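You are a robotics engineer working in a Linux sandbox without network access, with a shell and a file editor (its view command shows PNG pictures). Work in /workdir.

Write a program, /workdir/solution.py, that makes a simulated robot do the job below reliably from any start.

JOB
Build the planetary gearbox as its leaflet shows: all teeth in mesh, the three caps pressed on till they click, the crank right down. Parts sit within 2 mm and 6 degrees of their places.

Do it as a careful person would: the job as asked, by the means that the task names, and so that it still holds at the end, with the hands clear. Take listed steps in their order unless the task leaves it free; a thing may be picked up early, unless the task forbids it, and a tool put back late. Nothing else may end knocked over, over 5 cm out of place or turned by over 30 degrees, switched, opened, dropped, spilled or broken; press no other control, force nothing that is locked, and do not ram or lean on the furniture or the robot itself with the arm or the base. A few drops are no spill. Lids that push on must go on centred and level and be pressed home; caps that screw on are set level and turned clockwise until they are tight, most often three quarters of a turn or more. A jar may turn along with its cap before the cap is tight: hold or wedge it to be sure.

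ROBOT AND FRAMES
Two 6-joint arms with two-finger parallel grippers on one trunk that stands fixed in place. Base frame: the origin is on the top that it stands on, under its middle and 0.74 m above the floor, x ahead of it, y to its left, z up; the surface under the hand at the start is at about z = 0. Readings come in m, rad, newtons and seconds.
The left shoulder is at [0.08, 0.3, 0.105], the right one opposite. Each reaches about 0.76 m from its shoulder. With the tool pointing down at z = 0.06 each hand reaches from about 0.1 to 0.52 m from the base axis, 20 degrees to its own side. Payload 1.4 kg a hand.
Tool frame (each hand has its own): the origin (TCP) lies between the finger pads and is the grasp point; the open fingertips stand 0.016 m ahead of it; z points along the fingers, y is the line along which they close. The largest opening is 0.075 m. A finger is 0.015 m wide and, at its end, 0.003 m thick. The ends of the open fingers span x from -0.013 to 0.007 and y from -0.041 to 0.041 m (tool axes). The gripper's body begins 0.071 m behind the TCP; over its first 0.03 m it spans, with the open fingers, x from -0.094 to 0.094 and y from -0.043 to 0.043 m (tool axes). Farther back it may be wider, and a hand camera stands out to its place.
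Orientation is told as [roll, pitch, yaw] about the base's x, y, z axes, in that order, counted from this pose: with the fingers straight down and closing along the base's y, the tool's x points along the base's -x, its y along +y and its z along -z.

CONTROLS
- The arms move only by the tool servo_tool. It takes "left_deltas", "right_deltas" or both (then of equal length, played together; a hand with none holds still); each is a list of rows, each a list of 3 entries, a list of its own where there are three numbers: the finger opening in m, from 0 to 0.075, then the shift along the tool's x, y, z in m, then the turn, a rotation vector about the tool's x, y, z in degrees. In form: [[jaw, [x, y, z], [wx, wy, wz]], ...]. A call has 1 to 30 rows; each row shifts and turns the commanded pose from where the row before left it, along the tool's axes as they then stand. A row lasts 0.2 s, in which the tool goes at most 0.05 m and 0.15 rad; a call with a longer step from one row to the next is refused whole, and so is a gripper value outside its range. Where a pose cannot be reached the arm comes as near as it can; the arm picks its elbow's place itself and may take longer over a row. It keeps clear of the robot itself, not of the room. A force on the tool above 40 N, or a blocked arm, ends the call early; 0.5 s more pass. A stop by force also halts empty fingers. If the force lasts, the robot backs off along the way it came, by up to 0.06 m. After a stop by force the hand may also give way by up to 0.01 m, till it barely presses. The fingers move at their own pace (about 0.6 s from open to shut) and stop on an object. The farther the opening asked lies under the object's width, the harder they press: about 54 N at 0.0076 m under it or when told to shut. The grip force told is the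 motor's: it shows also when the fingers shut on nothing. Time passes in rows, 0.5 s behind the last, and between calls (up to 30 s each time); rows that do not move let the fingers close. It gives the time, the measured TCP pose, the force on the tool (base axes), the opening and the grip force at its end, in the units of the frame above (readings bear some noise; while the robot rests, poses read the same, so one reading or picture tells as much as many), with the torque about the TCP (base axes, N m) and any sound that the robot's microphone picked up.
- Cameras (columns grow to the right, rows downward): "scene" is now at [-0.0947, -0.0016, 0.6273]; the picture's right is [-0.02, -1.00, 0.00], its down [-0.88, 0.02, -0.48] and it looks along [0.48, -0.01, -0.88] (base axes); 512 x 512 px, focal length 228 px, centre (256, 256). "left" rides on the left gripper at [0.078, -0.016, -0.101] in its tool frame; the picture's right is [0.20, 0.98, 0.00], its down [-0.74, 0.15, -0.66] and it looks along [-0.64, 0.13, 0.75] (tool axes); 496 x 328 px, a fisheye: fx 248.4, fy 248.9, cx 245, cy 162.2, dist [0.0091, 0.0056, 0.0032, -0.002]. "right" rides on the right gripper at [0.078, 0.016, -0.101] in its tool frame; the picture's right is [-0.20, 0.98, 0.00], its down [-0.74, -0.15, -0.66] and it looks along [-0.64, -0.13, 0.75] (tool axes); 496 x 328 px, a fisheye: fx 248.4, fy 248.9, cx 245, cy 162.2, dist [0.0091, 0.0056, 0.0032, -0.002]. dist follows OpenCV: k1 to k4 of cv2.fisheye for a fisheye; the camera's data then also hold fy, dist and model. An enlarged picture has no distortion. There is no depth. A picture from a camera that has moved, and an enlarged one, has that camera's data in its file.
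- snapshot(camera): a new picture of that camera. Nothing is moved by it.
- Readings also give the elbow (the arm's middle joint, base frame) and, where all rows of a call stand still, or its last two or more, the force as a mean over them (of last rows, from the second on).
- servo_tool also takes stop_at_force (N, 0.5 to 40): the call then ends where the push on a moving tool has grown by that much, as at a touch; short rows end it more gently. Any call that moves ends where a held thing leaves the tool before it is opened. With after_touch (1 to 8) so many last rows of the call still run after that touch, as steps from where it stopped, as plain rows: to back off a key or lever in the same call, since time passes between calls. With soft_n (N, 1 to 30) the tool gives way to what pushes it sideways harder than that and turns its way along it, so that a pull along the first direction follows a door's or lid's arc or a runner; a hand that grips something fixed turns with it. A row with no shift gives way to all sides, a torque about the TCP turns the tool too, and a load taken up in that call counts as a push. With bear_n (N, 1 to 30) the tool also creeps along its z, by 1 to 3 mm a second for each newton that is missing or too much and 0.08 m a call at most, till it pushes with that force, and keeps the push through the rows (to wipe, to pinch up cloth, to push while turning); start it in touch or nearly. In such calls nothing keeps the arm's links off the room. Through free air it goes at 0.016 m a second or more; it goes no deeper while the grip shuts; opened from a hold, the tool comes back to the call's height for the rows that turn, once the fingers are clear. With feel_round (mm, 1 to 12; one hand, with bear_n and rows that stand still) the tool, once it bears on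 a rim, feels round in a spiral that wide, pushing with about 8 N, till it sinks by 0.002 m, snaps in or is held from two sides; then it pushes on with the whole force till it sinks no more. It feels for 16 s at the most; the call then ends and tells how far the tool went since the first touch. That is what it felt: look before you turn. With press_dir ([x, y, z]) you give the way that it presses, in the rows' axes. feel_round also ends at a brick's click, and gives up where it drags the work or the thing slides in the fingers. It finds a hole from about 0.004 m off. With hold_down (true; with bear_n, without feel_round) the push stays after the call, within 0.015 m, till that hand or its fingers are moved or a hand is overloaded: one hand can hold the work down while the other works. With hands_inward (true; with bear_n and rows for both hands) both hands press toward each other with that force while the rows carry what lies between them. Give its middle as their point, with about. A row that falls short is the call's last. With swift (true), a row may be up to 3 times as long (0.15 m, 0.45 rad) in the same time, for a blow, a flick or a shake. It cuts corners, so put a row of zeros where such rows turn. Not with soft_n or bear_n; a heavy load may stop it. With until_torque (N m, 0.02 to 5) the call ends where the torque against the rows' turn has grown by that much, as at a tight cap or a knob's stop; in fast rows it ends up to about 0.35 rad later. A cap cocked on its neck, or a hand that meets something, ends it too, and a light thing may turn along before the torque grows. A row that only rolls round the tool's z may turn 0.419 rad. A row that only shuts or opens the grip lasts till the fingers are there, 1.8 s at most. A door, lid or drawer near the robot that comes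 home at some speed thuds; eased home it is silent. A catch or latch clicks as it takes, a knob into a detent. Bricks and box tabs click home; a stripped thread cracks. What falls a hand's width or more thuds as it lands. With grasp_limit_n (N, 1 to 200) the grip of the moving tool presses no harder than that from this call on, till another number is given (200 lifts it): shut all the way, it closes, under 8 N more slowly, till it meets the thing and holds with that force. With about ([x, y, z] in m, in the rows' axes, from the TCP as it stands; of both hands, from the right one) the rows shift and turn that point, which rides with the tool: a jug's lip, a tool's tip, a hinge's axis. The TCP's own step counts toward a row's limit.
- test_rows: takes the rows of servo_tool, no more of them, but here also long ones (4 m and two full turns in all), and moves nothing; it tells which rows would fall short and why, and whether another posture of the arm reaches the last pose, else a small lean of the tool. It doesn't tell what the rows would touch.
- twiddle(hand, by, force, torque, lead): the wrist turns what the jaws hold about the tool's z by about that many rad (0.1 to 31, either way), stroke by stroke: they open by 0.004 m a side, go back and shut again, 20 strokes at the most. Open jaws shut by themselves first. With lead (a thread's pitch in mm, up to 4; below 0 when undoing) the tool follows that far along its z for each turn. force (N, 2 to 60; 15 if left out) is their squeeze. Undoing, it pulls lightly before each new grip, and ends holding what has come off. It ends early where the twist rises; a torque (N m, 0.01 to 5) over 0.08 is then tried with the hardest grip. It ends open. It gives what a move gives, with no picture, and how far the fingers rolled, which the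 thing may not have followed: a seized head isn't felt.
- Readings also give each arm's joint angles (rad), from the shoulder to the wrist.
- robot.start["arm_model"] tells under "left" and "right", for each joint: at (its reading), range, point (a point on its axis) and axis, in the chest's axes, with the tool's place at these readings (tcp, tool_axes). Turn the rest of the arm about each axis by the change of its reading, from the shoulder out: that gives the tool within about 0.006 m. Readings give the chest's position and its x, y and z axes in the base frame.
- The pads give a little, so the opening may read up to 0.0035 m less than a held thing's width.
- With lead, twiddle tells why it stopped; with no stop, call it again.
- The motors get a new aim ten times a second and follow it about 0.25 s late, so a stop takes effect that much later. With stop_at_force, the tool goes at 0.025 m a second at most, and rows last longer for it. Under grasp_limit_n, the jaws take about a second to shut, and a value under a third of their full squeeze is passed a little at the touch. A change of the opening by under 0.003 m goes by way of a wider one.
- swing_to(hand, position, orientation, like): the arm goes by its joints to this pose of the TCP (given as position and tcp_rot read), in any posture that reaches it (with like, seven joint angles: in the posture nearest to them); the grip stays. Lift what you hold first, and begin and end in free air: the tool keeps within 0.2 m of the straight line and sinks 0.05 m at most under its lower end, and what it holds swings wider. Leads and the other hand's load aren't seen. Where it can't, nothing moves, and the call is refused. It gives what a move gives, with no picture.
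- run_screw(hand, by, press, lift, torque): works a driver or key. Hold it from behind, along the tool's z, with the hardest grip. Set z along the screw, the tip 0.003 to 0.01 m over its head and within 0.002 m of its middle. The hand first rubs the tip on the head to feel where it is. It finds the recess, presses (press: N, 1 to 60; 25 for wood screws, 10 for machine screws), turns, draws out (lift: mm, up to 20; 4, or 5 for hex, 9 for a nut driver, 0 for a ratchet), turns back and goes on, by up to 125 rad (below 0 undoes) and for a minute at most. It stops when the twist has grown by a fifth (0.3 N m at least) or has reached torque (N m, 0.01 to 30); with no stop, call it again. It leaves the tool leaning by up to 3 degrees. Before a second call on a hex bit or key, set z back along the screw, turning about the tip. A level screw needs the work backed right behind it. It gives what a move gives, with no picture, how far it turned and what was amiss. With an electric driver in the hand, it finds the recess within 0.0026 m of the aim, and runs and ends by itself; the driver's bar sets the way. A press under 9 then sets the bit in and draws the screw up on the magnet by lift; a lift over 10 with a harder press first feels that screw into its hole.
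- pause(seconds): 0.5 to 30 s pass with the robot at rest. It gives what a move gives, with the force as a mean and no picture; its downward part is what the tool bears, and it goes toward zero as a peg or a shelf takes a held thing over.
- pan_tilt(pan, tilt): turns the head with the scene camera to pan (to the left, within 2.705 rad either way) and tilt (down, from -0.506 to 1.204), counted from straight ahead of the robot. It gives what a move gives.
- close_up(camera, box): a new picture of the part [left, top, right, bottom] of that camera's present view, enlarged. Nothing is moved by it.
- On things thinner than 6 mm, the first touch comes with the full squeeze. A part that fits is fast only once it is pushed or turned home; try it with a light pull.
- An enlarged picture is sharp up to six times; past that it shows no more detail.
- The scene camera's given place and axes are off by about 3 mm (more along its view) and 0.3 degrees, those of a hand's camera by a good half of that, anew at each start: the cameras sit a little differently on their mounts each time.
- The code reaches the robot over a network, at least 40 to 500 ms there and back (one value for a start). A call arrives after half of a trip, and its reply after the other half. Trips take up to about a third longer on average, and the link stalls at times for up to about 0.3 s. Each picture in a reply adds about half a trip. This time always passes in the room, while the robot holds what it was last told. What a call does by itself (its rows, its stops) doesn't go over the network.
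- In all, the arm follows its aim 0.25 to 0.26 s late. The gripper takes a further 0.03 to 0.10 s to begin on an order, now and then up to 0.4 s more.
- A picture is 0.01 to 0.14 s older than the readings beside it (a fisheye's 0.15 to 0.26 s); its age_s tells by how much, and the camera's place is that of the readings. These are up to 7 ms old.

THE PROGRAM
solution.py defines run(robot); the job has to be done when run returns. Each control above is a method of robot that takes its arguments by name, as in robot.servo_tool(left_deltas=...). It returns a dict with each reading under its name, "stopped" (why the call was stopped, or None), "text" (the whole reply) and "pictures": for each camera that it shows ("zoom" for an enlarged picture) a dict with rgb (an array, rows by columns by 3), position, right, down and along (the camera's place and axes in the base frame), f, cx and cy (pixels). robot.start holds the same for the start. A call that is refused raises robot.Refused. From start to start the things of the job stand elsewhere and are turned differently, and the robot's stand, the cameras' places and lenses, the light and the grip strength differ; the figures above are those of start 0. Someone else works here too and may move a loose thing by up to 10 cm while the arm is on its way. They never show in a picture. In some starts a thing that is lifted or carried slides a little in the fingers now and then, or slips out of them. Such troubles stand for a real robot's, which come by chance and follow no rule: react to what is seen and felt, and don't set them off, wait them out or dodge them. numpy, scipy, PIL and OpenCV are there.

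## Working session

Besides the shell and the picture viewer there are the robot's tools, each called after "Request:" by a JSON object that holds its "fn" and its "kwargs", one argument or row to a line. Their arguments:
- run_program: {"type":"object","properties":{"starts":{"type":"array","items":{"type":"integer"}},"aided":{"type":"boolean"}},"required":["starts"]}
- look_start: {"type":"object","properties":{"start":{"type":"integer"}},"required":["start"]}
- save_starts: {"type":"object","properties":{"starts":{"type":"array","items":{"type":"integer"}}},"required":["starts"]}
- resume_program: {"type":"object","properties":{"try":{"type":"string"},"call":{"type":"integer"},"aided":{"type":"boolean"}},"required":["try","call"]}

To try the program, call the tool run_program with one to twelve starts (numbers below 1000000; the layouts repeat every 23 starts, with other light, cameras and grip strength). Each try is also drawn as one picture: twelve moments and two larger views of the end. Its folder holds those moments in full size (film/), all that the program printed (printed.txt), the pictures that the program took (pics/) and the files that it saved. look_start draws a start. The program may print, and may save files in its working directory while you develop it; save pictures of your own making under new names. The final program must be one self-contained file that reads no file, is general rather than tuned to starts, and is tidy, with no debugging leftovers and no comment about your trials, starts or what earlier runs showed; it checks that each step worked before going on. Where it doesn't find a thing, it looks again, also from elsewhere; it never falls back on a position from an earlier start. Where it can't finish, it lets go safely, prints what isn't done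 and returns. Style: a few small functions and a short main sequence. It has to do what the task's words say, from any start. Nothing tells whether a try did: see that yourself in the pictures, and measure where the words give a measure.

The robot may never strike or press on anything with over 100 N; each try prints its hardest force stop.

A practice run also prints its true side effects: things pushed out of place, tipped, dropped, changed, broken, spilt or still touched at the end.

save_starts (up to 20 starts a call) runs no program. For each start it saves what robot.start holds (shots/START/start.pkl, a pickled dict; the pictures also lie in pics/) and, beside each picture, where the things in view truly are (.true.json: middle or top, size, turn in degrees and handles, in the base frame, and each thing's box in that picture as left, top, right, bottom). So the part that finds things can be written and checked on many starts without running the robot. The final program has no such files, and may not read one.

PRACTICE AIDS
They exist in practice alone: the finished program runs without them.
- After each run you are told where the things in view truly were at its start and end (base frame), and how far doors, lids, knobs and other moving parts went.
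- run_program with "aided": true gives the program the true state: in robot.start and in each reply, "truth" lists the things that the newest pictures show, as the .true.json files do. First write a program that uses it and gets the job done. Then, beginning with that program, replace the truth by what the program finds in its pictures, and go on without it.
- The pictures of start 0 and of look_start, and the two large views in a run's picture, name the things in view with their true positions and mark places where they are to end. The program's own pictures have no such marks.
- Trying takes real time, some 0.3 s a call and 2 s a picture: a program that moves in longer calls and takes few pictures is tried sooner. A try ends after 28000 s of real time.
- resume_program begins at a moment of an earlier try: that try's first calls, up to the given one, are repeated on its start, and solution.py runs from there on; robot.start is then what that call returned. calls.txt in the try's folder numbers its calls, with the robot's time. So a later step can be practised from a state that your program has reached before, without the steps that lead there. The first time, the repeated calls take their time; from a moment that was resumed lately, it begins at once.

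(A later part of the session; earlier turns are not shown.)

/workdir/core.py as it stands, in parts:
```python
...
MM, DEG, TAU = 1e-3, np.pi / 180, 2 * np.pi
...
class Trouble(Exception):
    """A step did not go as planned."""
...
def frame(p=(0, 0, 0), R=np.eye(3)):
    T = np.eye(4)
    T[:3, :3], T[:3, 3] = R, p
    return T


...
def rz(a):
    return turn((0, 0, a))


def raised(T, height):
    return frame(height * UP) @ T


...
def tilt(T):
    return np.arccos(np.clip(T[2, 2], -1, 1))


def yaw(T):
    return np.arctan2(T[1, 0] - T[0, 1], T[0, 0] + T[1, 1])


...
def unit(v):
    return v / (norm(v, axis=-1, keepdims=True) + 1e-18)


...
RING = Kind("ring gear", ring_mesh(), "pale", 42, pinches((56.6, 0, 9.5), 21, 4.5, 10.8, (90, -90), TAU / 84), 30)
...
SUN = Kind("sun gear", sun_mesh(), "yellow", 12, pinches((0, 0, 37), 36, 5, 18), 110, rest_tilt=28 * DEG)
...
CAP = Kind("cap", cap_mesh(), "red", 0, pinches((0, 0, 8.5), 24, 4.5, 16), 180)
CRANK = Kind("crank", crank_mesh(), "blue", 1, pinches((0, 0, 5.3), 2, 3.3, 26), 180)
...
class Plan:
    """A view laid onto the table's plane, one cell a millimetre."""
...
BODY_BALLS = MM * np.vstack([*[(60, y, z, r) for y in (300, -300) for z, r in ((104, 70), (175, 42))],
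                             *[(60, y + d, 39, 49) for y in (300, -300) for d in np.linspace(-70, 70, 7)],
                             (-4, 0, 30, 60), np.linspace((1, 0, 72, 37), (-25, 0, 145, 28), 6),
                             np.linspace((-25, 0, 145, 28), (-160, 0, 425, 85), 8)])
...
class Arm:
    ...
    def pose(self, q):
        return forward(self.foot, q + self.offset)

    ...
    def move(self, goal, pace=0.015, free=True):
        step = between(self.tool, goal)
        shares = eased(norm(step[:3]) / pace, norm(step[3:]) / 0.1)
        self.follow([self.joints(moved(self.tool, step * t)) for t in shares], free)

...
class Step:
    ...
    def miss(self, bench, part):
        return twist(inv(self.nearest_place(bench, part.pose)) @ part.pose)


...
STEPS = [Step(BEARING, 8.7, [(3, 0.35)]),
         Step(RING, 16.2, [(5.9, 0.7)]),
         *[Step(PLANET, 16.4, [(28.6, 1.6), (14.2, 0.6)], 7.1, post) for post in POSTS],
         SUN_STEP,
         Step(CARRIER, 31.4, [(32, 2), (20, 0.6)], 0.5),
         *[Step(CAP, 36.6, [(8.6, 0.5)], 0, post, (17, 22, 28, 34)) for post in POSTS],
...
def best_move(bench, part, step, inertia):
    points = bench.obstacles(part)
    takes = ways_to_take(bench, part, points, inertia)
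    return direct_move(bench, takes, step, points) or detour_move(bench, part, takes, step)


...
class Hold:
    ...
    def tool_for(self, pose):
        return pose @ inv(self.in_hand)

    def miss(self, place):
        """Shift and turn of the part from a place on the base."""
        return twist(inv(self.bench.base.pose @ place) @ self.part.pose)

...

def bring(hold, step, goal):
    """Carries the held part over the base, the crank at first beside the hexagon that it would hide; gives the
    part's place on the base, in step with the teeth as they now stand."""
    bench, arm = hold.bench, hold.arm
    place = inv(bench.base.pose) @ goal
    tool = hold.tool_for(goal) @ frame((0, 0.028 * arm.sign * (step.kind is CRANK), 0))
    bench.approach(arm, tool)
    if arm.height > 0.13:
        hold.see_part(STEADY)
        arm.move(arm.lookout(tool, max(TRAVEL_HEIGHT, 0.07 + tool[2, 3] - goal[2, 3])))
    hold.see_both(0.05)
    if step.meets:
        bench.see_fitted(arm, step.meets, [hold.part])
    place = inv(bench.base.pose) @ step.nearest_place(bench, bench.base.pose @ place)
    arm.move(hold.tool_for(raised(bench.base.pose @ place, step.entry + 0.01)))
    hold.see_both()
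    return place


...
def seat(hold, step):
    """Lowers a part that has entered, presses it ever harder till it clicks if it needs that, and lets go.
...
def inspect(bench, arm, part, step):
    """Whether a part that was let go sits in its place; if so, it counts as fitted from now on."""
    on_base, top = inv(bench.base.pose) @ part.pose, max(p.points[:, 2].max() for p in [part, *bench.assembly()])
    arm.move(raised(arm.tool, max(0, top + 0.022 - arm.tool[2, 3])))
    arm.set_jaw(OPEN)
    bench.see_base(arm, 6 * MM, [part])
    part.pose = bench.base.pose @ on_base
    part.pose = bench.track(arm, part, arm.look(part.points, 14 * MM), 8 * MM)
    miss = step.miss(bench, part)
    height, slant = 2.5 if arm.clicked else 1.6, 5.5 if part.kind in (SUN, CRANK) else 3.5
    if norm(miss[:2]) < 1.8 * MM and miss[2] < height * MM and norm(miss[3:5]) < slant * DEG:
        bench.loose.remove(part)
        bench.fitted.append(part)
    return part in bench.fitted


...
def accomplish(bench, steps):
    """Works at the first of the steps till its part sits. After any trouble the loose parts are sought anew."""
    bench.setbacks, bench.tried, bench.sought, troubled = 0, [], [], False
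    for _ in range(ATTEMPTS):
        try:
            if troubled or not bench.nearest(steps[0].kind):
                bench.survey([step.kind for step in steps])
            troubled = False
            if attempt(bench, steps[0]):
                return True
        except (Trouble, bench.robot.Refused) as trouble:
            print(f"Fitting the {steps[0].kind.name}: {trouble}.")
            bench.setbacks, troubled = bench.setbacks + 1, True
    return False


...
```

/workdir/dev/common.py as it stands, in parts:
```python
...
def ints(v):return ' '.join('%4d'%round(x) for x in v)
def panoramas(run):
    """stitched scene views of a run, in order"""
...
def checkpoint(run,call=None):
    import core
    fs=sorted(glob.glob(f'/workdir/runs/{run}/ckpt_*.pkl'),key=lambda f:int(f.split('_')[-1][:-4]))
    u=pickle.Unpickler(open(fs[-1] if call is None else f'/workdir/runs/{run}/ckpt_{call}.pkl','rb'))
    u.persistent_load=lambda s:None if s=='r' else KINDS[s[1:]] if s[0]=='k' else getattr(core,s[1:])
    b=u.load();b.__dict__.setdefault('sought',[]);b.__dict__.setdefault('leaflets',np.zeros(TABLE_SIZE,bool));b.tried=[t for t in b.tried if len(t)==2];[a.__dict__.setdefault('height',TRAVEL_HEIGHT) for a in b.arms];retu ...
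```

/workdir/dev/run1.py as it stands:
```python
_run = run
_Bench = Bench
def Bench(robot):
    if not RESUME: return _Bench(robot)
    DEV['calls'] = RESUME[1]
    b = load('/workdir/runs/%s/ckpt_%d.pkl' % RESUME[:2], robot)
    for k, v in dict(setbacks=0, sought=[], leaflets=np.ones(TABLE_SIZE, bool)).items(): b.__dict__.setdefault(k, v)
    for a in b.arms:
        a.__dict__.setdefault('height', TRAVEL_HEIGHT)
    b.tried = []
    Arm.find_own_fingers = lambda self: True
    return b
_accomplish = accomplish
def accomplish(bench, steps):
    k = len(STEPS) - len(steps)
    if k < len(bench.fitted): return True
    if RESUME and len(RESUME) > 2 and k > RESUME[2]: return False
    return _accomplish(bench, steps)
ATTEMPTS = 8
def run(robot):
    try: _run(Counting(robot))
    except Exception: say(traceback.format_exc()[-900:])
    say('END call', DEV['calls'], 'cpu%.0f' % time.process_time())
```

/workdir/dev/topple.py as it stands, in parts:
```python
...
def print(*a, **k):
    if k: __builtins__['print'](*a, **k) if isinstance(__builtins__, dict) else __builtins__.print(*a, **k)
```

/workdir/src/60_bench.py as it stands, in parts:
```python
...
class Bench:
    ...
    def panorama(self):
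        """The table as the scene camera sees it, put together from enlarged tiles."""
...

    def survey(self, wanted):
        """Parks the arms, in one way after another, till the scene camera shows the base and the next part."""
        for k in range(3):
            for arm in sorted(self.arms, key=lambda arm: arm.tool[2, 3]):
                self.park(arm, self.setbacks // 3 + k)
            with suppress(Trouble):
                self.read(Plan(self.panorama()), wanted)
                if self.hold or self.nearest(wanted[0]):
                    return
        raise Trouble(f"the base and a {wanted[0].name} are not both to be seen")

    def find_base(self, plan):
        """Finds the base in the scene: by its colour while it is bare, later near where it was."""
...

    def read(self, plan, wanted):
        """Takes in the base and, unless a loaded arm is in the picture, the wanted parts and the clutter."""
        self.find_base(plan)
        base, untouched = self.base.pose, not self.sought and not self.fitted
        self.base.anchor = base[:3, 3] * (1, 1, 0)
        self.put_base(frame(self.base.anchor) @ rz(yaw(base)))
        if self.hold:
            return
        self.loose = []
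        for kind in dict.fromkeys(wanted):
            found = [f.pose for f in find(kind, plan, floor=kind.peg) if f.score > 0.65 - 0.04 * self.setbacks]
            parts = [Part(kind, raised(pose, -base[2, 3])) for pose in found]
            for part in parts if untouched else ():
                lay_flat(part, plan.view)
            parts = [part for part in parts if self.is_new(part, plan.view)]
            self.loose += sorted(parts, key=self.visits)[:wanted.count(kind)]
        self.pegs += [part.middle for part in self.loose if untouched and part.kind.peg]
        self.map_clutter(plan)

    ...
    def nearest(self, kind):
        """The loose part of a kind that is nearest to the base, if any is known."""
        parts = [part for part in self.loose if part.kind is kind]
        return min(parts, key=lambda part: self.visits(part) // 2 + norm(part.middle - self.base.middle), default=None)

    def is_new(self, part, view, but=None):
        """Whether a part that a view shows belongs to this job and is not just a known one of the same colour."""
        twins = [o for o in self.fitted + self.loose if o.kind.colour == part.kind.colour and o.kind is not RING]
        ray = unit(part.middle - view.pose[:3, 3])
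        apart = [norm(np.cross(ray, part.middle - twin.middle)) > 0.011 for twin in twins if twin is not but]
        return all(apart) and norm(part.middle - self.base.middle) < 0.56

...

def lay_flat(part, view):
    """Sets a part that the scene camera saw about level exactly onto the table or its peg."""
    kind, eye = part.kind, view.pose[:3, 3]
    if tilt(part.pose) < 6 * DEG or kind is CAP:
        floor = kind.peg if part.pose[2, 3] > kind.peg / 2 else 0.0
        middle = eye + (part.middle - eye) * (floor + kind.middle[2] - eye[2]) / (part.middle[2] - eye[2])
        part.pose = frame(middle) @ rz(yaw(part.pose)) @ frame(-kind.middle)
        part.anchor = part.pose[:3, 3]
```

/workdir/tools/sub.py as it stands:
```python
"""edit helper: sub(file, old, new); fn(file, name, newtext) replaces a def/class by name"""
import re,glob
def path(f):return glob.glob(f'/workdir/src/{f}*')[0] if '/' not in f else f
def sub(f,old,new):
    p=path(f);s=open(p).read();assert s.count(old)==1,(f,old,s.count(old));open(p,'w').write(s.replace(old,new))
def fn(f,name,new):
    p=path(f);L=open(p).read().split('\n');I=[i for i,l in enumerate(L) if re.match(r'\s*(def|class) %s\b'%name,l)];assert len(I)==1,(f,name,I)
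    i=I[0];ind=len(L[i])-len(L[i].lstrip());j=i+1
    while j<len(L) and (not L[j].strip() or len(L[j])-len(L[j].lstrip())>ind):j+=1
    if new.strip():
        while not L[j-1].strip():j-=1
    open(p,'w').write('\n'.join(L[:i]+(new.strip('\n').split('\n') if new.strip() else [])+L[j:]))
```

```bash
cd /workdir && cp -r src tmp/src_045 && python - <<'E'
import sys;sys.path.insert(0,'tools')
from sub import *
sub('60','''    def survey(self, wanted):
''','''    def survey(self, steps):
''')
sub('60','''                self.read(Plan(self.panorama()), wanted)
                if self.hold or self.nearest(wanted[0]):
                    return
        raise Trouble(f"the base and a {wanted[0].name} are not both to be seen")
''','''                self.read(Plan(self.panorama()), steps)
                if self.hold or self.nearest(steps[0].kind):
                    return
        raise Trouble(f"the base and a {steps[0].kind.name} are not both to be seen")
''')
sub('60','''    def read(self, plan, wanted):
        """Takes in the base and, unless a loaded arm is in the picture, the wanted parts and the clutter."""
        self.find_base(plan)
        base, untouched = self.base.pose, not self.sought and not self.fitted
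''','''    def read(self, plan, steps):
        """Takes in the base and, unless a loaded arm is in the picture, the parts for some steps and the clutter."""
        self.find_base(plan)
        base, untouched, wanted = self.base.pose, not self.sought and not self.fitted, [step.kind for step in steps]
''')
sub('60','''            for part in parts if untouched else ():
                lay_flat(part, plan.view)
''','''            for part in parts:
                if untouched:
                    lay_flat(part, plan.view)
                elif kind is wanted[0]:
                    lift_if_in_line(part, plan.view, self.base.pose @ steps[0].seat)
''')
s=open('src/60_bench.py').read()
s=s[:s.index('def lay_flat')]+'''def levelled(part, view, floor):
    """The level pose at some height in which a part would show in the same spot of a view."""
    eye, middle = view.pose[:3, 3], part.kind.middle
    share = (floor + middle[2] - eye[2]) / (part.middle[2] - eye[2])
    return frame(eye + share * (part.middle - eye)) @ rz(yaw(part.pose)) @ frame(-middle)


def lay_flat(part, view):
    """Sets a part that the scene camera saw about level exactly onto the table or its peg."""
    if tilt(part.pose) < 6 * DEG or part.kind is CAP:
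        part.pose = levelled(part, view, part.kind.peg if part.pose[2, 3] > part.kind.peg / 2 else 0.0)
        part.anchor = part.pose[:3, 3]


def lift_if_in_line(part, view, seat):
    """Takes a part that shows in line with its seat to be there, since the scene camera tells heights badly."""
    seated = levelled(part, view, seat[2, 3])
    if norm((seated - seat)[:2, 3]) < 0.01:
        part.pose = seated
'''
open('src/60_bench.py','w').write(s)
sub('90','bench.survey([step.kind for step in steps])','bench.survey(steps)')
sub('60','''    def is_new(self, part, view, but=None):
        """Whether a part that a view shows belongs to this job and is not just a known one of the same colour."""
        twins = [o for o in self.fitted + self.loose if o.kind.colour == part.kind.colour and o.kind is not RING]
''','''    def is_new(self, part, view, but=None):
        """Whether a part that a view shows belongs to this job and is not just a known one of the same colour."""
        if but and norm(part.middle - but.middle) < 0.01:
            return True
        twins = [o for o in self.fitted + self.loose if o.kind.colour == part.kind.colour and o.kind is not RING]
''')
sub('85','''    height, slant = 2.5 if arm.clicked else 1.6, 5.5 if part.kind in (SUN, CRANK) else 3.5
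    if norm(miss[:2]) < 1.8 * MM and miss[2] < height * MM and norm(miss[3:5]) < slant * DEG:
''','''    aside, height, slant = (4, 4, 7) if arm.clicked else (1.8, 1.6, 5.5 if part.kind in (SUN, CRANK) else 3.5)
    if norm(miss[:2]) < aside * MM and miss[2] < height * MM and norm(miss[3:5]) < slant * DEG:
''')
sub('85','''def bring(hold, step, goal):
''','''def shy_of_body(pose, radius):
    """A pose, shifted a little away from the robot's body if a part of some radius would brush it there."""
    ways = pose[:3, 3] - BODY_BALLS[:, :3]
    overlaps = radius + BODY_BALLS[:, 3] - norm(ways, axis=1)
    return frame(unit(ways[overlaps.argmax()] * (1, 1, 0)) * np.clip(overlaps.max(), 0, 8 * MM)) @ pose


def bring(hold, step, goal):
''')
sub('85','''    arm.move(hold.tool_for(raised(bench.base.pose @ place, step.entry + 0.01)))
''','''    arm.move(hold.tool_for(shy_of_body(raised(bench.base.pose @ place, step.entry + 0.01), step.kind.radius)))
''')
E
grep -n "clicked" src/*.py; grep -h "heard" runs/04[0-5]*/dev.txt runs/039*/dev.txt | sed 's/.*{/{/' | sort | uniq -c; cat tools/build.sh
```

```text
src/55_arm.py:39:        self.height, self.clicked, self.cornered = TRAVEL_HEIGHT, False, False
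src/55_arm.py:58:        self.clicked |= any(sound in str(reply.get("heard")) for sound in ("snap", "click"))
src/80_take.py:59:    bench.hold, part.anchor, arm.clicked = Hold(bench, arm, part, grasp, inv(target) @ part.pose), None, False
src/85_place.py:121:            elif not arm.clicked:
src/85_place.py:138:    aside, height, slant = (4, 4, 7) if arm.clicked else (1.8, 1.6, 5.5 if part.kind in (SUN, CRANK) else 3.5)
     81 {'heard': 'snap'}
      1 {'stopped': 'stopped in row 15 (left hand): the held thing left the tool; the commanded pose is now the measured one', 'heard': 'thud', 'stopped in row 15 (left hand)': 'the held thing left the tool; the commanded pose is now the measured one'}
      1 {'stopped': 'stopped in row 9 (right hand): the held thing left the tool; the commanded pose is now the measured one', 'heard': 'thud', 'stopped in row 9 (right hand)': 'the held thing left the tool; the commanded pose is now the measured one'}
#!/bin/bash
cd /workdir
python3 - "$@" <<'PY'
import glob,sys,re
core='\n\n'.join(open(f).read().strip('\n')+'\n' for f in sorted(glob.glob('src/*.py')))
plain=re.sub(r'(?m)^ *note\(.*\n','',core)
open('core.py','w').write(plain)
open('solution.py','w').write('\n\n'.join([core]+[open(f).read() for f in sys.argv[1:]]) if sys.argv[1:] else plain)
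compile(open('solution.py').read(),'solution.py','exec')
PY
```

```bash
cd /workdir && export OMP_NUM_THREADS=1 OPENBLAS_NUM_THREADS=1 && python - <<'E'
import sys;sys.path.insert(0,'tools')
from sub import *
sub('90','''    bench.setbacks, bench.tried, bench.sought, troubled = 0, [], [], False
''','''    bench.setbacks, bench.tried, bench.sought, troubled = 0, [], [], False
    for arm in bench.arms:
        arm.clicked = False
''')
E
cat > dev/doubt.py <<'E'
_inspect = inspect
DOUBTED = set()
def inspect(bench, arm, part, step):
    if step not in DOUBTED:
        DOUBTED.add(step)
        raise Trouble("forced doubt")
    return _inspect(bench, arm, part, step)
E
cat dev/resume.py; tools/build.sh dev/log.py dev/resume.py dev/run1.py dev/doubt.py && cd dev && cat > t62.py <<'E'
from common import *
b=checkpoint('045_start42',725)
for v in panoramas('045_start42')[1:4]:
    b.read(Plan(v),STEPS[9:])
    print([(p.kind.name,ints(p.pose[:3,3]*1e3)) for p in b.loose])
    m=best_move(b,b.nearest(CAP),STEPS[9],1);print(m.cost,m.arm.side)
print(shy_of_body(frame((.104,-.139,.032)),RING.radius)[:3,3]*1e3)
E
python t62.py
```

```text
RESUME = None
[('cap', ' 223   -7  -18'), ('crank', ' 340  -20   -3')]
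3.939278796321859 right
[('cap', ' 442  103   -8'), ('crank', ' 340  -20   -3')]
1.7062640358809342 left
[('cap', ' 242   70   37'), ('crank', ' 340  -20   -3')]
2.6044759928766403 right
[ 107.48 -131.8    32.  ]
```

Request:
{"fn": "run_program", "kwargs": {
  "starts": [246,269,292,249,242,230,231,232,233,234,235,236],
  "aided": true
}}

```text
start 246: the program ran to its end; ended at 1644 s after 1160 calls; force stops 0; side effects: none; picture: runs/047_start246/film.png
truly, at the start (base frame, m): gearbox base middle [0.104, -0.139, 0.023], turned -82.0 degrees; ring gear middle [0.386, 0.095, 0.007], turned 4.0 degrees; planet gear middle [0.267, -0.054, 0.007], turned 48.0 degrees; planet gear middle [0.252, 0.034, 0.007], turned -146.0 degrees; planet gear middle [0.176, 0.001, 0.007], turned -62.0 degrees; sun gear middle [0.137, -0.446, 0.027], turned 157.0 degrees; three-armed carrier middle [0.309, -0.373, 0.022], turned -67.0 degrees; crank middle [0.366, -0.241, 0.017], turned -47.0 degrees; post cap middle [0.395, -0.063, 0.007], turned -168.0 degrees; post cap middle [0.294, -0.124, 0.007], turned 142.0 degrees; post cap middle [0.334, -0.182, 0.007], turned -90.0 degrees; thumb nut middle [0.33, 0.285, 0.015], turned -90.0 degrees; thumb nut middle [0.33, 0.225, 0.015], turned -90.0 degrees; slatted cowl middle [0.36, 0.385, 0.01], turned -90.0 degrees; printhead leaflet middle [0.559, 0.41, 0.133], turned -90.0 degrees; gearbox parts board middle [0.257, -0.389, 0.012], turned -75.0 degrees
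truly, at the end (base frame, m): gearbox base middle [0.108, -0.137, 0.023], turned -81.0 degrees; red-sealed bearing middle [0.108, -0.137, 0.013], turned 22.0 degrees; ring gear middle [0.108, -0.137, 0.024], turned -60.0 degrees; planet gear middle [0.086, -0.11, 0.024], turned 105.0 degrees; planet gear middle [0.095, -0.169, 0.024], turned -88.0 degrees; planet gear middle [0.141, -0.132, 0.024], turned -15.0 degrees; sun gear middle [0.108, -0.136, 0.037], turned -52.0 degrees; three-armed carrier middle [0.1, -0.126, 0.034], turned 39.0 degrees; crank middle [0.094, -0.118, 0.067], turned 128.0 degrees; post cap middle [0.095, -0.168, 0.043], turned 116.0 degrees; post cap middle [0.141, -0.132, 0.043], turned 118.0 degrees; thumb nut middle [0.33, 0.285, 0.015], turned -90.0 degrees; thumb nut middle [0.33, 0.225, 0.015], turned -90.0 degrees; printhead leaflet middle [0.559, 0.41, 0.133], turned -90.0 degrees; slatted cowl middle [0.36, 0.385, 0.01], turned -90.0 degrees; gearbox parts board middle [0.257, -0.389, 0.012], turned -75.0 degrees
Fitting the bearing: forced doubt.
Fitting the ring gear: forced doubt.
Fitting the planet gear: forced doubt.
Fitting the planet gear: forced doubt.
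Fitting the planet gear: forced doubt.
Fitting the sun gear: forced doubt.
Fitting the carrier: forced doubt.
Fitting the cap: forced doubt.
Fitting the cap: forced doubt.
Fitting the cap: the cap is not where it was.
Fitting the cap: forced doubt.
Fitting the crank: forced doubt.
The gearbox is built.

start 269: the program ran to its end; ended at 2174 s after 1543 calls; force stops 0; side effects: none; picture: runs/047_start269/film.png
truly, at the start (base frame, m): gearbox base middle [0.104, -0.139, 0.023], turned -82.0 degrees; ring gear middle [0.386, 0.095, 0.007], turned 4.0 degrees; planet gear middle [0.267, -0.054, 0.007], turned 48.0 degrees; planet gear middle [0.252, 0.034, 0.007], turned -146.0 degrees; planet gear middle [0.176, 0.001, 0.007], turned -62.0 degrees; sun gear middle [0.137, -0.446, 0.027], turned 157.0 degrees; three-armed carrier middle [0.309, -0.373, 0.022], turned -67.0 degrees; crank middle [0.366, -0.241, 0.017], turned -47.0 degrees; post cap middle [0.395, -0.063, 0.007], turned -168.0 degrees; post cap middle [0.294, -0.124, 0.007], turned 142.0 degrees; post cap middle [0.334, -0.182, 0.007], turned -90.0 degrees; thumb nut middle [0.33, 0.285, 0.015], turned -90.0 degrees; thumb nut middle [0.33, 0.225, 0.015], turned -90.0 degrees; slatted cowl middle [0.36, 0.385, 0.01], turned -90.0 degrees; printhead leaflet middle [0.559, 0.41, 0.133], turned -90.0 degrees; gearbox parts board middle [0.257, -0.389, 0.012], turned -75.0 degrees
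truly, at the end (base frame, m): gearbox base middle [0.105, -0.139, 0.023], turned -82.0 degrees; red-sealed bearing middle [0.106, -0.139, 0.013], turned 127.0 degrees; ring gear middle [0.105, -0.139, 0.024], turned -79.0 degrees; planet gear middle [0.084, -0.112, 0.024], turned 103.0 degrees; planet gear middle [0.092, -0.171, 0.024], turned -91.0 degrees; planet gear middle [0.139, -0.135, 0.024], turned -16.0 degrees; sun gear middle [0.106, -0.139, 0.037], turned -51.0 degrees; three-armed carrier middle [0.097, -0.129, 0.034], turned 38.0 degrees; crank middle [0.092, -0.121, 0.067], turned 128.0 degrees; post cap middle [0.093, -0.171, 0.043], turned 138.0 degrees; post cap middle [0.139, -0.135, 0.043], turned 131.0 degrees; thumb nut middle [0.33, 0.285, 0.015], turned -90.0 degrees; thumb nut middle [0.33, 0.225, 0.015], turned -90.0 degrees; printhead leaflet middle [0.559, 0.41, 0.133], turned -90.0 degrees; slatted cowl middle [0.36, 0.385, 0.01], turned -90.0 degrees; reject tray middle [0.22, 0.235, 0.013], turned -90.0 degrees
Fitting the bearing: forced doubt.
Fitting the ring gear: forced doubt.
Fitting the planet gear: forced doubt.
Fitting the planet gear: forced doubt.
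Fitting the planet gear: forced doubt.
Fitting the sun gear: forced doubt.
Fitting the carrier: forced doubt.
Fitting the cap: forced doubt.
Fitting the cap: forced doubt.
Fitting the cap: forced doubt.
Fitting the cap: the cap is gone.
Fitting the cap: no way to take the cap.
Fitting the crank: forced doubt.
The gearbox is built.

start 292: the program ran to its end; ended at 1978 s after 1287 calls; force stops 0; side effects: none; picture: runs/047_start292/film.png
truly, at the start (base frame, m): gearbox base middle [0.104, -0.139, 0.023], turned -82.0 degrees; ring gear middle [0.386, 0.095, 0.007], turned 4.0 degrees; planet gear middle [0.267, -0.054, 0.007], turned 48.0 degrees; planet gear middle [0.252, 0.034, 0.007], turned -146.0 degrees; planet gear middle [0.176, 0.001, 0.007], turned -62.0 degrees; sun gear middle [0.137, -0.446, 0.027], turned 157.0 degrees; three-armed carrier middle [0.309, -0.373, 0.022], turned -67.0 degrees; crank middle [0.366, -0.241, 0.017], turned -47.0 degrees; post cap middle [0.395, -0.063, 0.007], turned -168.0 degrees; post cap middle [0.294, -0.124, 0.007], turned 142.0 degrees; post cap middle [0.334, -0.182, 0.007], turned -90.0 degrees; thumb nut middle [0.33, 0.285, 0.015], turned -90.0 degrees; thumb nut middle [0.33, 0.225, 0.015], turned -90.0 degrees; slatted cowl middle [0.36, 0.385, 0.01], turned -90.0 degrees; printhead leaflet middle [0.559, 0.41, 0.133], turned -90.0 degrees; gearbox parts board middle [0.257, -0.389, 0.012], turned -75.0 degrees
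truly, at the end (base frame, m): gearbox base middle [0.104, -0.139, 0.023], turned -82.0 degrees; red-sealed bearing middle [0.104, -0.139, 0.013], turned 23.0 degrees; ring gear middle [0.104, -0.138, 0.024], turned -43.0 degrees; planet gear middle [0.083, -0.112, 0.024], turned 106.0 degrees; planet gear middle [0.092, -0.17, 0.024], turned -86.0 degrees; planet gear middle [0.138, -0.134, 0.024], turned -63.0 degrees; sun gear middle [0.104, -0.139, 0.037], turned -53.0 degrees; three-armed carrier middle [0.096, -0.128, 0.034], turned 38.0 degrees; crank middle [0.091, -0.12, 0.067], turned 126.0 degrees; post cap middle [0.091, -0.17, 0.043], turned 148.0 degrees; post cap middle [0.137, -0.134, 0.043], turned -154.0 degrees; post cap middle [0.083, -0.112, 0.043], turned -126.0 degrees; thumb nut middle [0.33, 0.285, 0.015], turned -90.0 degrees; thumb nut middle [0.33, 0.225, 0.015], turned -90.0 degrees; printhead leaflet middle [0.559, 0.41, 0.133], turned -90.0 degrees; slatted cowl middle [0.36, 0.385, 0.01], turned -90.0 degrees
Fitting the bearing: forced doubt.
Fitting the ring gear: forced doubt.
Fitting the planet gear: forced doubt.
Fitting the planet gear: forced doubt.
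Fitting the planet gear: forced doubt.
Fitting the sun gear: forced doubt.
Fitting the carrier: forced doubt.
Fitting the cap: forced doubt.
Fitting the cap: forced doubt.
Fitting the cap: forced doubt.
Fitting the crank: forced doubt.
Fitting the crank: the crank is gone.
Fitting the crank: the crank is gone.
The gearbox is built.

start 249: the program ran to its end; ended at 1545 s after 1083 calls; force stops 0; side effects: none; picture: runs/047_start249/film.png
truly, at the start (base frame, m): gearbox base middle [0.278, 0.076, 0.023], turned -136.0 degrees; red-sealed bearing middle [0.127, -0.009, 0.022], turned -133.0 degrees; ring gear middle [0.495, 0.189, 0.007], turned -7.0 degrees; planet gear middle [0.143, 0.23, 0.007], turned 9.0 degrees; planet gear middle [0.372, 0.275, 0.007], turned -91.0 degrees; planet gear middle [0.318, 0.389, 0.007], turned -58.0 degrees; sun gear middle [0.081, 0.119, 0.027], turned -30.0 degrees; three-armed carrier middle [0.202, -0.124, 0.022], turned -125.0 degrees; crank middle [0.335, -0.043, 0.017], turned -105.0 degrees; post cap middle [0.379, 0.133, 0.007], turned 66.0 degrees; post cap middle [0.463, 0.042, 0.007], turned -100.0 degrees; post cap middle [0.217, -0.008, 0.007], turned -122.0 degrees; reject tray middle [0.534, 0.435, 0.013], turned -135.0 degrees; thumb nut middle [0.605, 0.35, 0.015], turned -135.0 degrees; gearbox parts board middle [0.161, -0.088, 0.012], turned -133.0 degrees; thumb nut middle [0.647, 0.392, 0.015], turned -135.0 degrees
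truly, at the end (base frame, m): gearbox base middle [0.278, 0.076, 0.023], turned -136.0 degrees; ring gear middle [0.278, 0.076, 0.024], turned -64.0 degrees; planet gear middle [0.301, 0.052, 0.024], turned 47.0 degrees; planet gear middle [0.288, 0.108, 0.024], turned -120.0 degrees; planet gear middle [0.245, 0.068, 0.024], turned -119.0 degrees; sun gear middle [0.279, 0.076, 0.037], turned -45.0 degrees; three-armed carrier middle [0.282, 0.088, 0.034], turned -16.0 degrees; crank middle [0.295, 0.059, 0.067], turned -46.0 degrees; post cap middle [0.288, 0.108, 0.043], turned 63.0 degrees; post cap middle [0.245, 0.068, 0.043], turned -64.0 degrees
Fitting the bearing: the left arm stopped: stopped in row 6 (left hand): the held thing left the tool; the commanded pose is now the measured one.
Fitting the bearing: forced doubt.
Fitting the ring gear: forced doubt.
Fitting the planet gear: forced doubt.
Fitting the planet gear: forced doubt.
Fitting the planet gear: the planet gear is not where it was.
Fitting the planet gear: forced doubt.
Fitting the sun gear: forced doubt.
Fitting the carrier: forced doubt.
Fitting the cap: forced doubt.
Fitting the cap: forced doubt.
Fitting the cap: forced doubt.
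Fitting the crank: forced doubt.
Fitting the crank: the crank is gone.
Fitting the crank: no hand gets above the crank.
Fitting the crank: no way to take the crank.
The gearbox is built.

start 242: the program ran to its end; ended at 1747 s after 1095 calls; force stops 0; side effects: none; picture: runs/047_start242/film.png
truly, at the start (base frame, m): gearbox base middle [0.148, -0.147, 0.023], turned 87.0 degrees; ring gear middle [0.408, 0.049, 0.007], turned 152.0 degrees; planet gear middle [0.328, -0.079, 0.007], turned -110.0 degrees; planet gear middle [0.145, -0.02, 0.007], turned -61.0 degrees; planet gear middle [0.258, 0.059, 0.007], turned 107.0 degrees; sun gear middle [0.173, -0.523, 0.014], turned 144.0 degrees; three-armed carrier middle [0.294, -0.396, 0.022], turned -81.0 degrees; crank middle [0.41, -0.308, 0.017], turned -66.0 degrees; post cap middle [0.349, -0.14, 0.007], turned -110.0 degrees; post cap middle [0.445, -0.238, 0.007], turned -106.0 degrees; post cap middle [0.421, -0.077, 0.007], turned 71.0 degrees; thumb nut middle [0.33, 0.285, 0.015], turned -90.0 degrees; thumb nut middle [0.33, 0.225, 0.015], turned -90.0 degrees; slatted cowl middle [0.36, 0.385, 0.01], turned -90.0 degrees; printhead leaflet middle [0.559, 0.41, 0.133], turned -90.0 degrees; reject tray middle [0.22, 0.235, 0.013], turned -90.0 degrees
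truly, at the end (base frame, m): gearbox base middle [0.148, -0.147, 0.023], turned 87.0 degrees; ring gear middle [0.149, -0.147, 0.024], turned -138.0 degrees; planet gear middle [0.114, -0.145, 0.024], turned -106.0 degrees; planet gear middle [0.164, -0.177, 0.024], turned -131.0 degrees; planet gear middle [0.167, -0.119, 0.024], turned 87.0 degrees; sun gear middle [0.149, -0.147, 0.037], turned 112.0 degrees; three-armed carrier middle [0.155, -0.158, 0.034], turned -153.0 degrees; crank middle [0.162, -0.127, 0.067], turned 57.0 degrees; post cap middle [0.115, -0.145, 0.043], turned -139.0 degrees; post cap middle [0.163, -0.177, 0.043], turned 11.0 degrees; thumb nut middle [0.33, 0.285, 0.015], turned -90.0 degrees; thumb nut middle [0.33, 0.225, 0.015], turned -90.0 degrees; printhead leaflet middle [0.559, 0.41, 0.133], turned -90.0 degrees; slatted cowl middle [0.36, 0.385, 0.01], turned -90.0 degrees; gearbox parts board middle [0.239, -0.399, 0.012], turned -89.0 degrees; reject tray middle [0.22, 0.235, 0.013], turned -90.0 degrees
Fitting the bearing: forced doubt.
Fitting the ring gear: forced doubt.
Fitting the planet gear: the planet gear is not where it was.
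Fitting the planet gear: forced doubt.
Fitting the planet gear: forced doubt.
Fitting the planet gear: forced doubt.
Fitting the planet gear: the planet gear is not where it was.
Fitting the sun gear: forced doubt.
Fitting the carrier: the carrier has swung in the fingers.
Fitting the carrier: forced doubt.
Fitting the cap: forced doubt.
Fitting the cap: forced doubt.
Fitting the cap: forced doubt.
Fitting the crank: forced doubt.
The gearbox is built.

start 230: the program ran to its end; ended at 1552 s after 1032 calls; force stops 0; side effects: none; picture: runs/047_start230/film.png
truly, at the start (base frame, m): gearbox base middle [0.24, -0.063, 0.023], turned -105.0 degrees; red-sealed bearing middle [0.294, -0.247, 0.022], turned -79.0 degrees; ring gear middle [0.422, 0.123, 0.007], turned -81.0 degrees; planet gear middle [0.205, 0.071, 0.007], turned -161.0 degrees; planet gear middle [0.224, 0.162, 0.007], turned -74.0 degrees; planet gear middle [0.097, 0.141, 0.007], turned 34.0 degrees; sun gear middle [0.237, -0.236, 0.025], turned -102.0 degrees; three-armed carrier middle [0.43, -0.252, 0.022], turned -71.0 degrees; crank middle [0.431, -0.133, 0.017], turned 154.0 degrees; post cap middle [0.357, -0.024, 0.007], turned -100.0 degrees; post cap middle [0.472, 0.022, 0.007], turned 52.0 degrees; post cap middle [0.41, -0.001, 0.007], turned -124.0 degrees; thumb nut middle [0.33, 0.325, 0.015], turned -90.0 degrees; gearbox parts board middle [0.377, -0.265, 0.012], turned -79.0 degrees; thumb nut middle [0.33, 0.385, 0.015], turned -90.0 degrees; reject tray middle [0.22, 0.335, 0.013], turned -90.0 degrees
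truly, at the end (base frame, m): gearbox base middle [0.241, -0.063, 0.023], turned -105.0 degrees; ring gear middle [0.241, -0.063, 0.024], turned -153.0 degrees; planet gear middle [0.273, -0.072, 0.024], turned -111.0 degrees; planet gear middle [0.232, -0.031, 0.024], turned -88.0 degrees; planet gear middle [0.217, -0.087, 0.024], turned 31.0 degrees; sun gear middle [0.241, -0.063, 0.037], turned -15.0 degrees; three-armed carrier middle [0.253, -0.067, 0.034], turned -106.0 degrees; crank middle [0.225, -0.079, 0.067], turned -135.0 degrees; post cap middle [0.273, -0.072, 0.043], turned 170.0 degrees; post cap middle [0.217, -0.087, 0.043], turned -10.0 degrees; post cap middle [0.232, -0.03, 0.043], turned -108.0 degrees; gearbox parts board middle [0.377, -0.265, 0.012], turned -79.0 degrees; thumb nut middle [0.33, 0.325, 0.015], turned -90.0 degrees; thumb nut middle [0.33, 0.385, 0.015], turned -90.0 degrees; reject tray middle [0.22, 0.335, 0.013], turned -90.0 degrees
Fitting the bearing: the right arm stopped: stopped in row 4 (right hand): the held thing left the tool; the commanded pose is now the measured one.
Fitting the bearing: forced doubt.
Fitting the ring gear: forced doubt.
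Fitting the planet gear: forced doubt.
Fitting the planet gear: forced doubt.
Fitting the planet gear: forced doubt.
Fitting the sun gear: forced doubt.
Fitting the carrier: forced doubt.
Fitting the cap: forced doubt.
Fitting the cap: forced doubt.
Fitting the cap: forced doubt.
Fitting the crank: forced doubt.
The gearbox is built.

start 231: the program ran to its end; ended at 1514 s after 968 calls; force stops 0; side effects: none; picture: runs/047_start231/film.png
truly, at the start (base frame, m): gearbox base middle [0.163, 0.026, 0.023], turned -141.0 degrees; red-sealed bearing middle [0.241, -0.19, 0.022], turned -70.0 degrees; ring gear middle [0.389, 0.295, 0.007], turned 170.0 degrees; planet gear middle [0.306, 0.146, 0.007], turned -101.0 degrees; planet gear middle [0.135, 0.204, 0.007], turned -135.0 degrees; planet gear middle [0.25, 0.326, 0.007], turned 32.0 degrees; sun gear middle [0.153, -0.187, 0.027], turned 149.0 degrees; three-armed carrier middle [0.377, -0.176, 0.022], turned -62.0 degrees; crank middle [0.313, 0.032, 0.017], turned -44.0 degrees; post cap middle [0.442, 0.165, 0.007], turned -170.0 degrees; post cap middle [0.457, -0.016, 0.007], turned 87.0 degrees; post cap middle [0.413, -0.043, 0.007], turned -125.0 degrees; gearbox parts board middle [0.326, -0.196, 0.012], turned -70.0 degrees; thumb nut middle [0.33, 0.425, 0.015], turned -90.0 degrees; thumb nut middle [0.33, 0.485, 0.015], turned -90.0 degrees; reject tray middle [0.22, 0.435, 0.013], turned -90.0 degrees
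truly, at the end (base frame, m): gearbox base middle [0.163, 0.026, 0.023], turned -141.0 degrees; ring gear middle [0.163, 0.026, 0.024], turned 93.0 degrees; planet gear middle [0.175, 0.057, 0.024], turned -151.0 degrees; planet gear middle [0.184, -0.001, 0.024], turned -127.0 degrees; planet gear middle [0.13, 0.021, 0.024], turned -6.0 degrees; sun gear middle [0.163, 0.025, 0.037], turned -168.0 degrees; three-armed carrier middle [0.167, 0.038, 0.034], turned -21.0 degrees; crank middle [0.178, 0.007, 0.067], turned -51.0 degrees; post cap middle [0.13, 0.021, 0.043], turned 123.0 degrees; post cap middle [0.175, 0.057, 0.043], turned 77.0 degrees; gearbox parts board middle [0.326, -0.196, 0.012], turned -70.0 degrees
Fitting the bearing: forced doubt.
Fitting the bearing: the bearing is not where it was.
Fitting the ring gear: forced doubt.
Fitting the planet gear: forced doubt.
Fitting the planet gear: forced doubt.
Fitting the planet gear: forced doubt.
Fitting the sun gear: forced doubt.
Fitting the carrier: forced doubt.
Fitting the cap: forced doubt.
Fitting the cap: forced doubt.
Fitting the cap: forced doubt.
Fitting the crank: forced doubt.
The gearbox is built.

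start 232: the program ran to its end; ended at 3356 s after 2711 calls; force stops 0; side effects: none; picture: runs/047_start232/film.png
truly, at the start (base frame, m): gearbox base middle [0.26, -0.273, 0.023], turned -59.0 degrees; red-sealed bearing middle [0.227, -0.426, 0.022], turned -90.0 degrees; ring gear middle [0.384, -0.021, 0.007], turned -67.0 degrees; planet gear middle [0.185, -0.133, 0.007], turned -76.0 degrees; planet gear middle [0.238, -0.028, 0.007], turned -71.0 degrees; planet gear middle [0.127, -0.003, 0.007], turned 4.0 degrees; sun gear middle [0.282, -0.568, 0.027], turned 57.0 degrees; three-armed carrier middle [0.36, -0.458, 0.022], turned -82.0 degrees; crank middle [0.397, -0.303, 0.017], turned 95.0 degrees; post cap middle [0.443, -0.197, 0.007], turned 124.0 degrees; post cap middle [0.405, -0.211, 0.007], turned 63.0 degrees; post cap middle [0.357, -0.141, 0.007], turned 148.0 degrees; slatted cowl middle [0.36, 0.285, 0.01], turned -90.0 degrees; cooling fan middle [0.345, 0.385, 0.005], turned -90.0 degrees; printhead leaflet middle [0.559, 0.31, 0.133], turned -90.0 degrees; thumb nut middle [0.33, 0.185, 0.015], turned -90.0 degrees
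truly, at the end (base frame, m): gearbox base middle [0.26, -0.274, 0.023], turned -58.0 degrees; ring gear middle [0.26, -0.274, 0.024], turned -87.0 degrees; planet gear middle [0.289, -0.256, 0.024], turned -83.0 degrees; planet gear middle [0.23, -0.258, 0.024], turned -132.0 degrees; planet gear middle [0.261, -0.308, 0.024], turned -60.0 degrees; sun gear middle [0.26, -0.274, 0.037], turned 146.0 degrees; three-armed carrier middle [0.271, -0.267, 0.034], turned -58.0 degrees; crank middle [0.397, -0.303, 0.017], turned 95.0 degrees; post cap middle [0.239, -0.142, 0.007], turned -141.0 degrees; printhead leaflet middle [0.559, 0.31, 0.133], turned -90.0 degrees; slatted cowl middle [0.36, 0.285, 0.01], turned -90.0 degrees; thumb nut middle [0.33, 0.185, 0.015], turned -90.0 degrees; cooling fan middle [0.345, 0.385, 0.005], turned -90.0 degrees; thumb nut middle [0.33, 0.125, 0.015], turned -90.0 degrees; burnt hotend middle [0.232, 0.452, 0.024], turned -90.0 degrees; gearbox leaflet middle [0.608, -0.26, 0.133], turned -85.0 degrees
Fitting the bearing: forced doubt.
Fitting the ring gear: forced doubt.
Fitting the ring gear: the ring gear is gone.
Fitting the ring gear: the ring gear is gone.
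Fitting the planet gear: forced doubt.
Fitting the planet gear: the planet gear is not where it was.
Fitting the planet gear: forced doubt.
Fitting the planet gear: forced doubt.
Fitting the sun gear: forced doubt.
Fitting the carrier: forced doubt.
Fitting the cap: the cap is not in the hand.
Fitting the cap: the right arm stopped: stopped in row 1 (right hand): the held thing left the tool; the commanded pose is now the measured one.
Fitting the cap: forced doubt.
Fitting the cap: forced doubt.
Fitting the cap: the cap does not go in.
Fitting the cap: the cap does not go in.
Fitting the cap: the cap does not go in.
Fitting the cap: the cap does not go in.
Not fitted: cap, cap, crank

start 233: the program ran to its end; ended at 1368 s after 947 calls; force stops 0; side effects: none; picture: runs/047_start233/film.png
truly, at the start (base frame, m): gearbox base middle [0.29, -0.26, 0.023], turned -90.0 degrees; ring gear middle [0.396, -0.059, 0.007], turned -80.0 degrees; planet gear middle [0.176, -0.144, 0.007], turned -31.0 degrees; planet gear middle [0.273, -0.074, 0.007], turned -45.0 degrees; planet gear middle [0.125, -0.068, 0.007], turned -149.0 degrees; sun gear middle [0.184, -0.553, 0.014], turned -35.0 degrees; three-armed carrier middle [0.292, -0.428, 0.022], turned -87.0 degrees; crank middle [0.436, -0.368, 0.017], turned -74.0 degrees; post cap middle [0.466, -0.288, 0.007], turned 3.0 degrees; post cap middle [0.427, -0.202, 0.007], turned -18.0 degrees; post cap middle [0.421, -0.289, 0.007], turned -94.0 degrees; slatted cowl middle [0.36, 0.285, 0.01], turned -90.0 degrees; cooling fan middle [0.345, 0.385, 0.005], turned -90.0 degrees; printhead leaflet middle [0.559, 0.31, 0.133], turned -90.0 degrees; thumb nut middle [0.33, 0.185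, 0.015], turned -90.0 degrees; thumb nut middle [0.33, 0.125, 0.015], turned -90.0 degrees
truly, at the end (base frame, m): gearbox base middle [0.29, -0.26, 0.023], turned -90.0 degrees; red-sealed bearing middle [0.29, -0.26, 0.013], turned -3.0 degrees; ring gear middle [0.289, -0.26, 0.024], turned -121.0 degrees; planet gear middle [0.324, -0.26, 0.024], turned -27.0 degrees; planet gear middle [0.273, -0.231, 0.024], turned -75.0 degrees; planet gear middle [0.272, -0.289, 0.024], turned 141.0 degrees; sun gear middle [0.29, -0.26, 0.037], turned -177.0 degrees; three-armed carrier middle [0.303, -0.26, 0.034], turned -90.0 degrees; crank middle [0.313, -0.26, 0.067], turned 0.0 degrees; post cap middle [0.273, -0.289, 0.043], turned 34.0 degrees; post cap middle [0.273, -0.231, 0.043], turned -77.0 degrees; printhead leaflet middle [0.559, 0.31, 0.133], turned -90.0 degrees; slatted cowl middle [0.36, 0.285, 0.01], turned -90.0 degrees; thumb nut middle [0.33, 0.185, 0.015], turned -90.0 degrees; gearbox leaflet middle [0.606, -0.379, 0.133], turned -86.0 degrees; cooling fan middle [0.345, 0.385, 0.005], turned -90.0 degrees
Fitting the bearing: forced doubt.
Fitting the ring gear: forced doubt.
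Fitting the ring gear: the ring gear is gone.
Fitting the ring gear: the ring gear is gone.
Fitting the planet gear: forced doubt.
Fitting the planet gear: forced doubt.
Fitting the planet gear: forced doubt.
Fitting the sun gear: forced doubt.
Fitting the carrier: forced doubt.
Fitting the cap: forced doubt.
Fitting the cap: forced doubt.
Fitting the cap: forced doubt.
Fitting the crank: forced doubt.
The gearbox is built.

start 234: the program ran to its end; ended at 1680 s after 977 calls; force stops 0; side effects: none; picture: runs/047_start234/film.png
truly, at the start (base frame, m): gearbox base middle [0.264, -0.268, 0.023], turned -87.0 degrees; red-sealed bearing middle [0.235, -0.455, 0.022], turned -82.0 degrees; ring gear middle [0.34, -0.034, 0.007], turned 91.0 degrees; planet gear middle [0.129, -0.208, 0.007], turned 77.0 degrees; planet gear middle [0.234, -0.092, 0.007], turned 108.0 degrees; planet gear middle [0.177, 0.014, 0.007], turned -173.0 degrees; sun gear middle [0.297, -0.606, 0.014], turned 10.0 degrees; three-armed carrier middle [0.371, -0.469, 0.022], turned -74.0 degrees; crank middle [0.431, -0.364, 0.017], turned -10.0 degrees; post cap middle [0.439, -0.297, 0.007], turned -28.0 degrees; post cap middle [0.449, -0.193, 0.007], turned -112.0 degrees; post cap middle [0.424, -0.129, 0.007], turned 159.0 degrees; slatted cowl middle [0.36, 0.285, 0.01], turned -90.0 degrees; cooling fan middle [0.345, 0.385, 0.005], turned -90.0 degrees; printhead leaflet middle [0.559, 0.31, 0.133], turned -90.0 degrees; thumb nut middle [0.33, 0.185, 0.015], turned -90.0 degrees
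truly, at the end (base frame, m): gearbox base middle [0.264, -0.268, 0.023], turned -87.0 degrees; ring gear middle [0.264, -0.268, 0.024], turned 36.0 degrees; planet gear middle [0.298, -0.266, 0.024], turned 71.0 degrees; planet gear middle [0.246, -0.239, 0.024], turned 71.0 degrees; planet gear middle [0.248, -0.298, 0.024], turned 96.0 degrees; sun gear middle [0.264, -0.268, 0.037], turned 65.0 degrees; three-armed carrier middle [0.277, -0.267, 0.034], turned -87.0 degrees; crank middle [0.287, -0.266, 0.067], turned 3.0 degrees; post cap middle [0.246, -0.24, 0.043], turned 177.0 degrees; post cap middle [0.248, -0.298, 0.043], turned 69.0 degrees; printhead leaflet middle [0.559, 0.31, 0.133], turned -90.0 degrees; slatted cowl middle [0.36, 0.285, 0.01], turned -90.0 degrees; thumb nut middle [0.33, 0.185, 0.015], turned -90.0 degrees; cooling fan middle [0.345, 0.385, 0.005], turned -90.0 degrees; gearbox leaflet middle [0.619, -0.253, 0.133], turned -89.0 degrees; burnt hotend middle [0.232, 0.452, 0.024], turned -90.0 degrees
Fitting the bearing: forced doubt.
Fitting the ring gear: forced doubt.
Fitting the planet gear: forced doubt.
Fitting the planet gear: forced doubt.
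Fitting the planet gear: forced doubt.
Fitting the sun gear: forced doubt.
Fitting the carrier: forced doubt.
Fitting the cap: forced doubt.
Fitting the cap: forced doubt.
Fitting the cap: forced doubt.
Fitting the crank: forced doubt.
The gearbox is built.

start 235: the program ran to its end; ended at 1685 s after 921 calls; force stops 0; side effects: none; picture: runs/047_start235/film.png
truly, at the start (base frame, m): gearbox base middle [0.189, 0.026, 0.023], turned -51.0 degrees; red-sealed bearing middle [0.241, -0.147, 0.022], turned -91.0 degrees; ring gear middle [0.373, 0.242, 0.007], turned -75.0 degrees; planet gear middle [0.18, 0.174, 0.007], turned -80.0 degrees; planet gear middle [0.255, 0.192, 0.007], turned -80.0 degrees; planet gear middle [0.201, 0.284, 0.007], turned 105.0 degrees; sun gear middle [0.133, -0.161, 0.027], turned -15.0 degrees; three-armed carrier middle [0.373, -0.181, 0.022], turned -83.0 degrees; crank middle [0.345, 0.069, 0.017], turned -119.0 degrees; post cap middle [0.358, 0.139, 0.007], turned -144.0 degrees; post cap middle [0.41, 0.086, 0.007], turned 108.0 degrees; post cap middle [0.382, -0.061, 0.007], turned -110.0 degrees; thumb nut middle [0.33, 0.425, 0.015], turned -90.0 degrees; gearbox parts board middle [0.318, -0.182, 0.012], turned -91.0 degrees; thumb nut middle [0.33, 0.485, 0.015], turned -90.0 degrees; reject tray middle [0.22, 0.435, 0.013], turned -90.0 degrees
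truly, at the end (base frame, m): gearbox base middle [0.189, 0.026, 0.023], turned -51.0 degrees; ring gear middle [0.189, 0.027, 0.024], turned -123.0 degrees; planet gear middle [0.215, 0.047, 0.024], turned -103.0 degrees; planet gear middle [0.157, 0.038, 0.024], turned -152.0 degrees; planet gear middle [0.195, -0.007, 0.024], turned 17.0 degrees; sun gear middle [0.189, 0.026, 0.037], turned 39.0 degrees; three-armed carrier middle [0.199, 0.034, 0.034], turned -51.0 degrees; crank middle [0.193, 0.004, 0.067], turned -81.0 degrees; post cap middle [0.215, 0.047, 0.043], turned 167.0 degrees; post cap middle [0.194, -0.007, 0.043], turned 100.0 degrees; post cap middle [0.158, 0.038, 0.043], turned -86.0 degrees; thumb nut middle [0.33, 0.425, 0.015], turned -90.0 degrees; gearbox parts board middle [0.318, -0.182, 0.012], turned -91.0 degrees; thumb nut middle [0.33, 0.485, 0.015], turned -90.0 degrees
Fitting the bearing: forced doubt.
Fitting the bearing: the bearing is not where it was.
Fitting the ring gear: forced doubt.
Fitting the planet gear: forced doubt.
Fitting the planet gear: forced doubt.
Fitting the planet gear: forced doubt.
Fitting the sun gear: forced doubt.
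Fitting the carrier: forced doubt.
Fitting the cap: forced doubt.
Fitting the cap: forced doubt.
Fitting the cap: forced doubt.
Fitting the crank: forced doubt.
The gearbox is built.

start 236: the program ran to its end; ended at 1418 s after 890 calls; force stops 0; side effects: none; picture: runs/047_start236/film.png
truly, at the start (base frame, m): gearbox base middle [0.303, -0.224, 0.023], turned -84.0 degrees; red-sealed bearing middle [0.231, -0.427, 0.022], turned -85.0 degrees; ring gear middle [0.384, -0.032, 0.007], turned -84.0 degrees; planet gear middle [0.169, -0.211, 0.007], turned 107.0 degrees; planet gear middle [0.213, -0.056, 0.007], turned -18.0 degrees; planet gear middle [0.101, -0.091, 0.007], turned 9.0 degrees; sun gear middle [0.155, -0.485, 0.027], turned -27.0 degrees; three-armed carrier middle [0.366, -0.447, 0.022], turned -77.0 degrees; crank middle [0.471, -0.374, 0.017], turned -84.0 degrees; post cap middle [0.456, -0.125, 0.007], turned 172.0 degrees; post cap middle [0.423, -0.208, 0.007], turned 68.0 degrees; post cap middle [0.415, -0.157, 0.007], turned -86.0 degrees; slatted cowl middle [0.36, 0.285, 0.01], turned -90.0 degrees; cooling fan middle [0.345, 0.385, 0.005], turned -90.0 degrees; printhead leaflet middle [0.559, 0.31, 0.133], turned -90.0 degrees; thumb nut middle [0.33, 0.185, 0.015], turned -90.0 degrees
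truly, at the end (base frame, m): gearbox base middle [0.303, -0.225, 0.023], turned -84.0 degrees; red-sealed bearing middle [0.302, -0.225, 0.013], turned -48.0 degrees; ring gear middle [0.303, -0.225, 0.024], turned -73.0 degrees; planet gear middle [0.336, -0.221, 0.024], turned 74.0 degrees; planet gear middle [0.283, -0.197, 0.024], turned -47.0 degrees; planet gear middle [0.289, -0.256, 0.024], turned -45.0 degrees; sun gear middle [0.303, -0.225, 0.037], turned 69.0 degrees; three-armed carrier middle [0.316, -0.223, 0.034], turned -84.0 degrees; crank middle [0.326, -0.222, 0.067], turned 7.0 degrees; post cap middle [0.289, -0.256, 0.043], turned 85.0 degrees; post cap middle [0.283, -0.197, 0.043], turned -65.0 degrees; printhead leaflet middle [0.559, 0.31, 0.133], turned -90.0 degrees; slatted cowl middle [0.36, 0.285, 0.01], turned -90.0 degrees; thumb nut middle [0.33, 0.185, 0.015], turned -90.0 degrees; cooling fan middle [0.345, 0.385, 0.005], turned -90.0 degrees
Fitting the bearing: forced doubt.
Fitting the ring gear: forced doubt.
Fitting the planet gear: the planet gear is not where it was.
Fitting the planet gear: forced doubt.
Fitting the planet gear: forced doubt.
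Fitting the planet gear: forced doubt.
Fitting the sun gear: forced doubt.
Fitting the carrier: forced doubt.
Fitting the cap: forced doubt.
Fitting the cap: forced doubt.
Fitting the cap: forced doubt.
Fitting the crank: forced doubt.
The gearbox is built.
```

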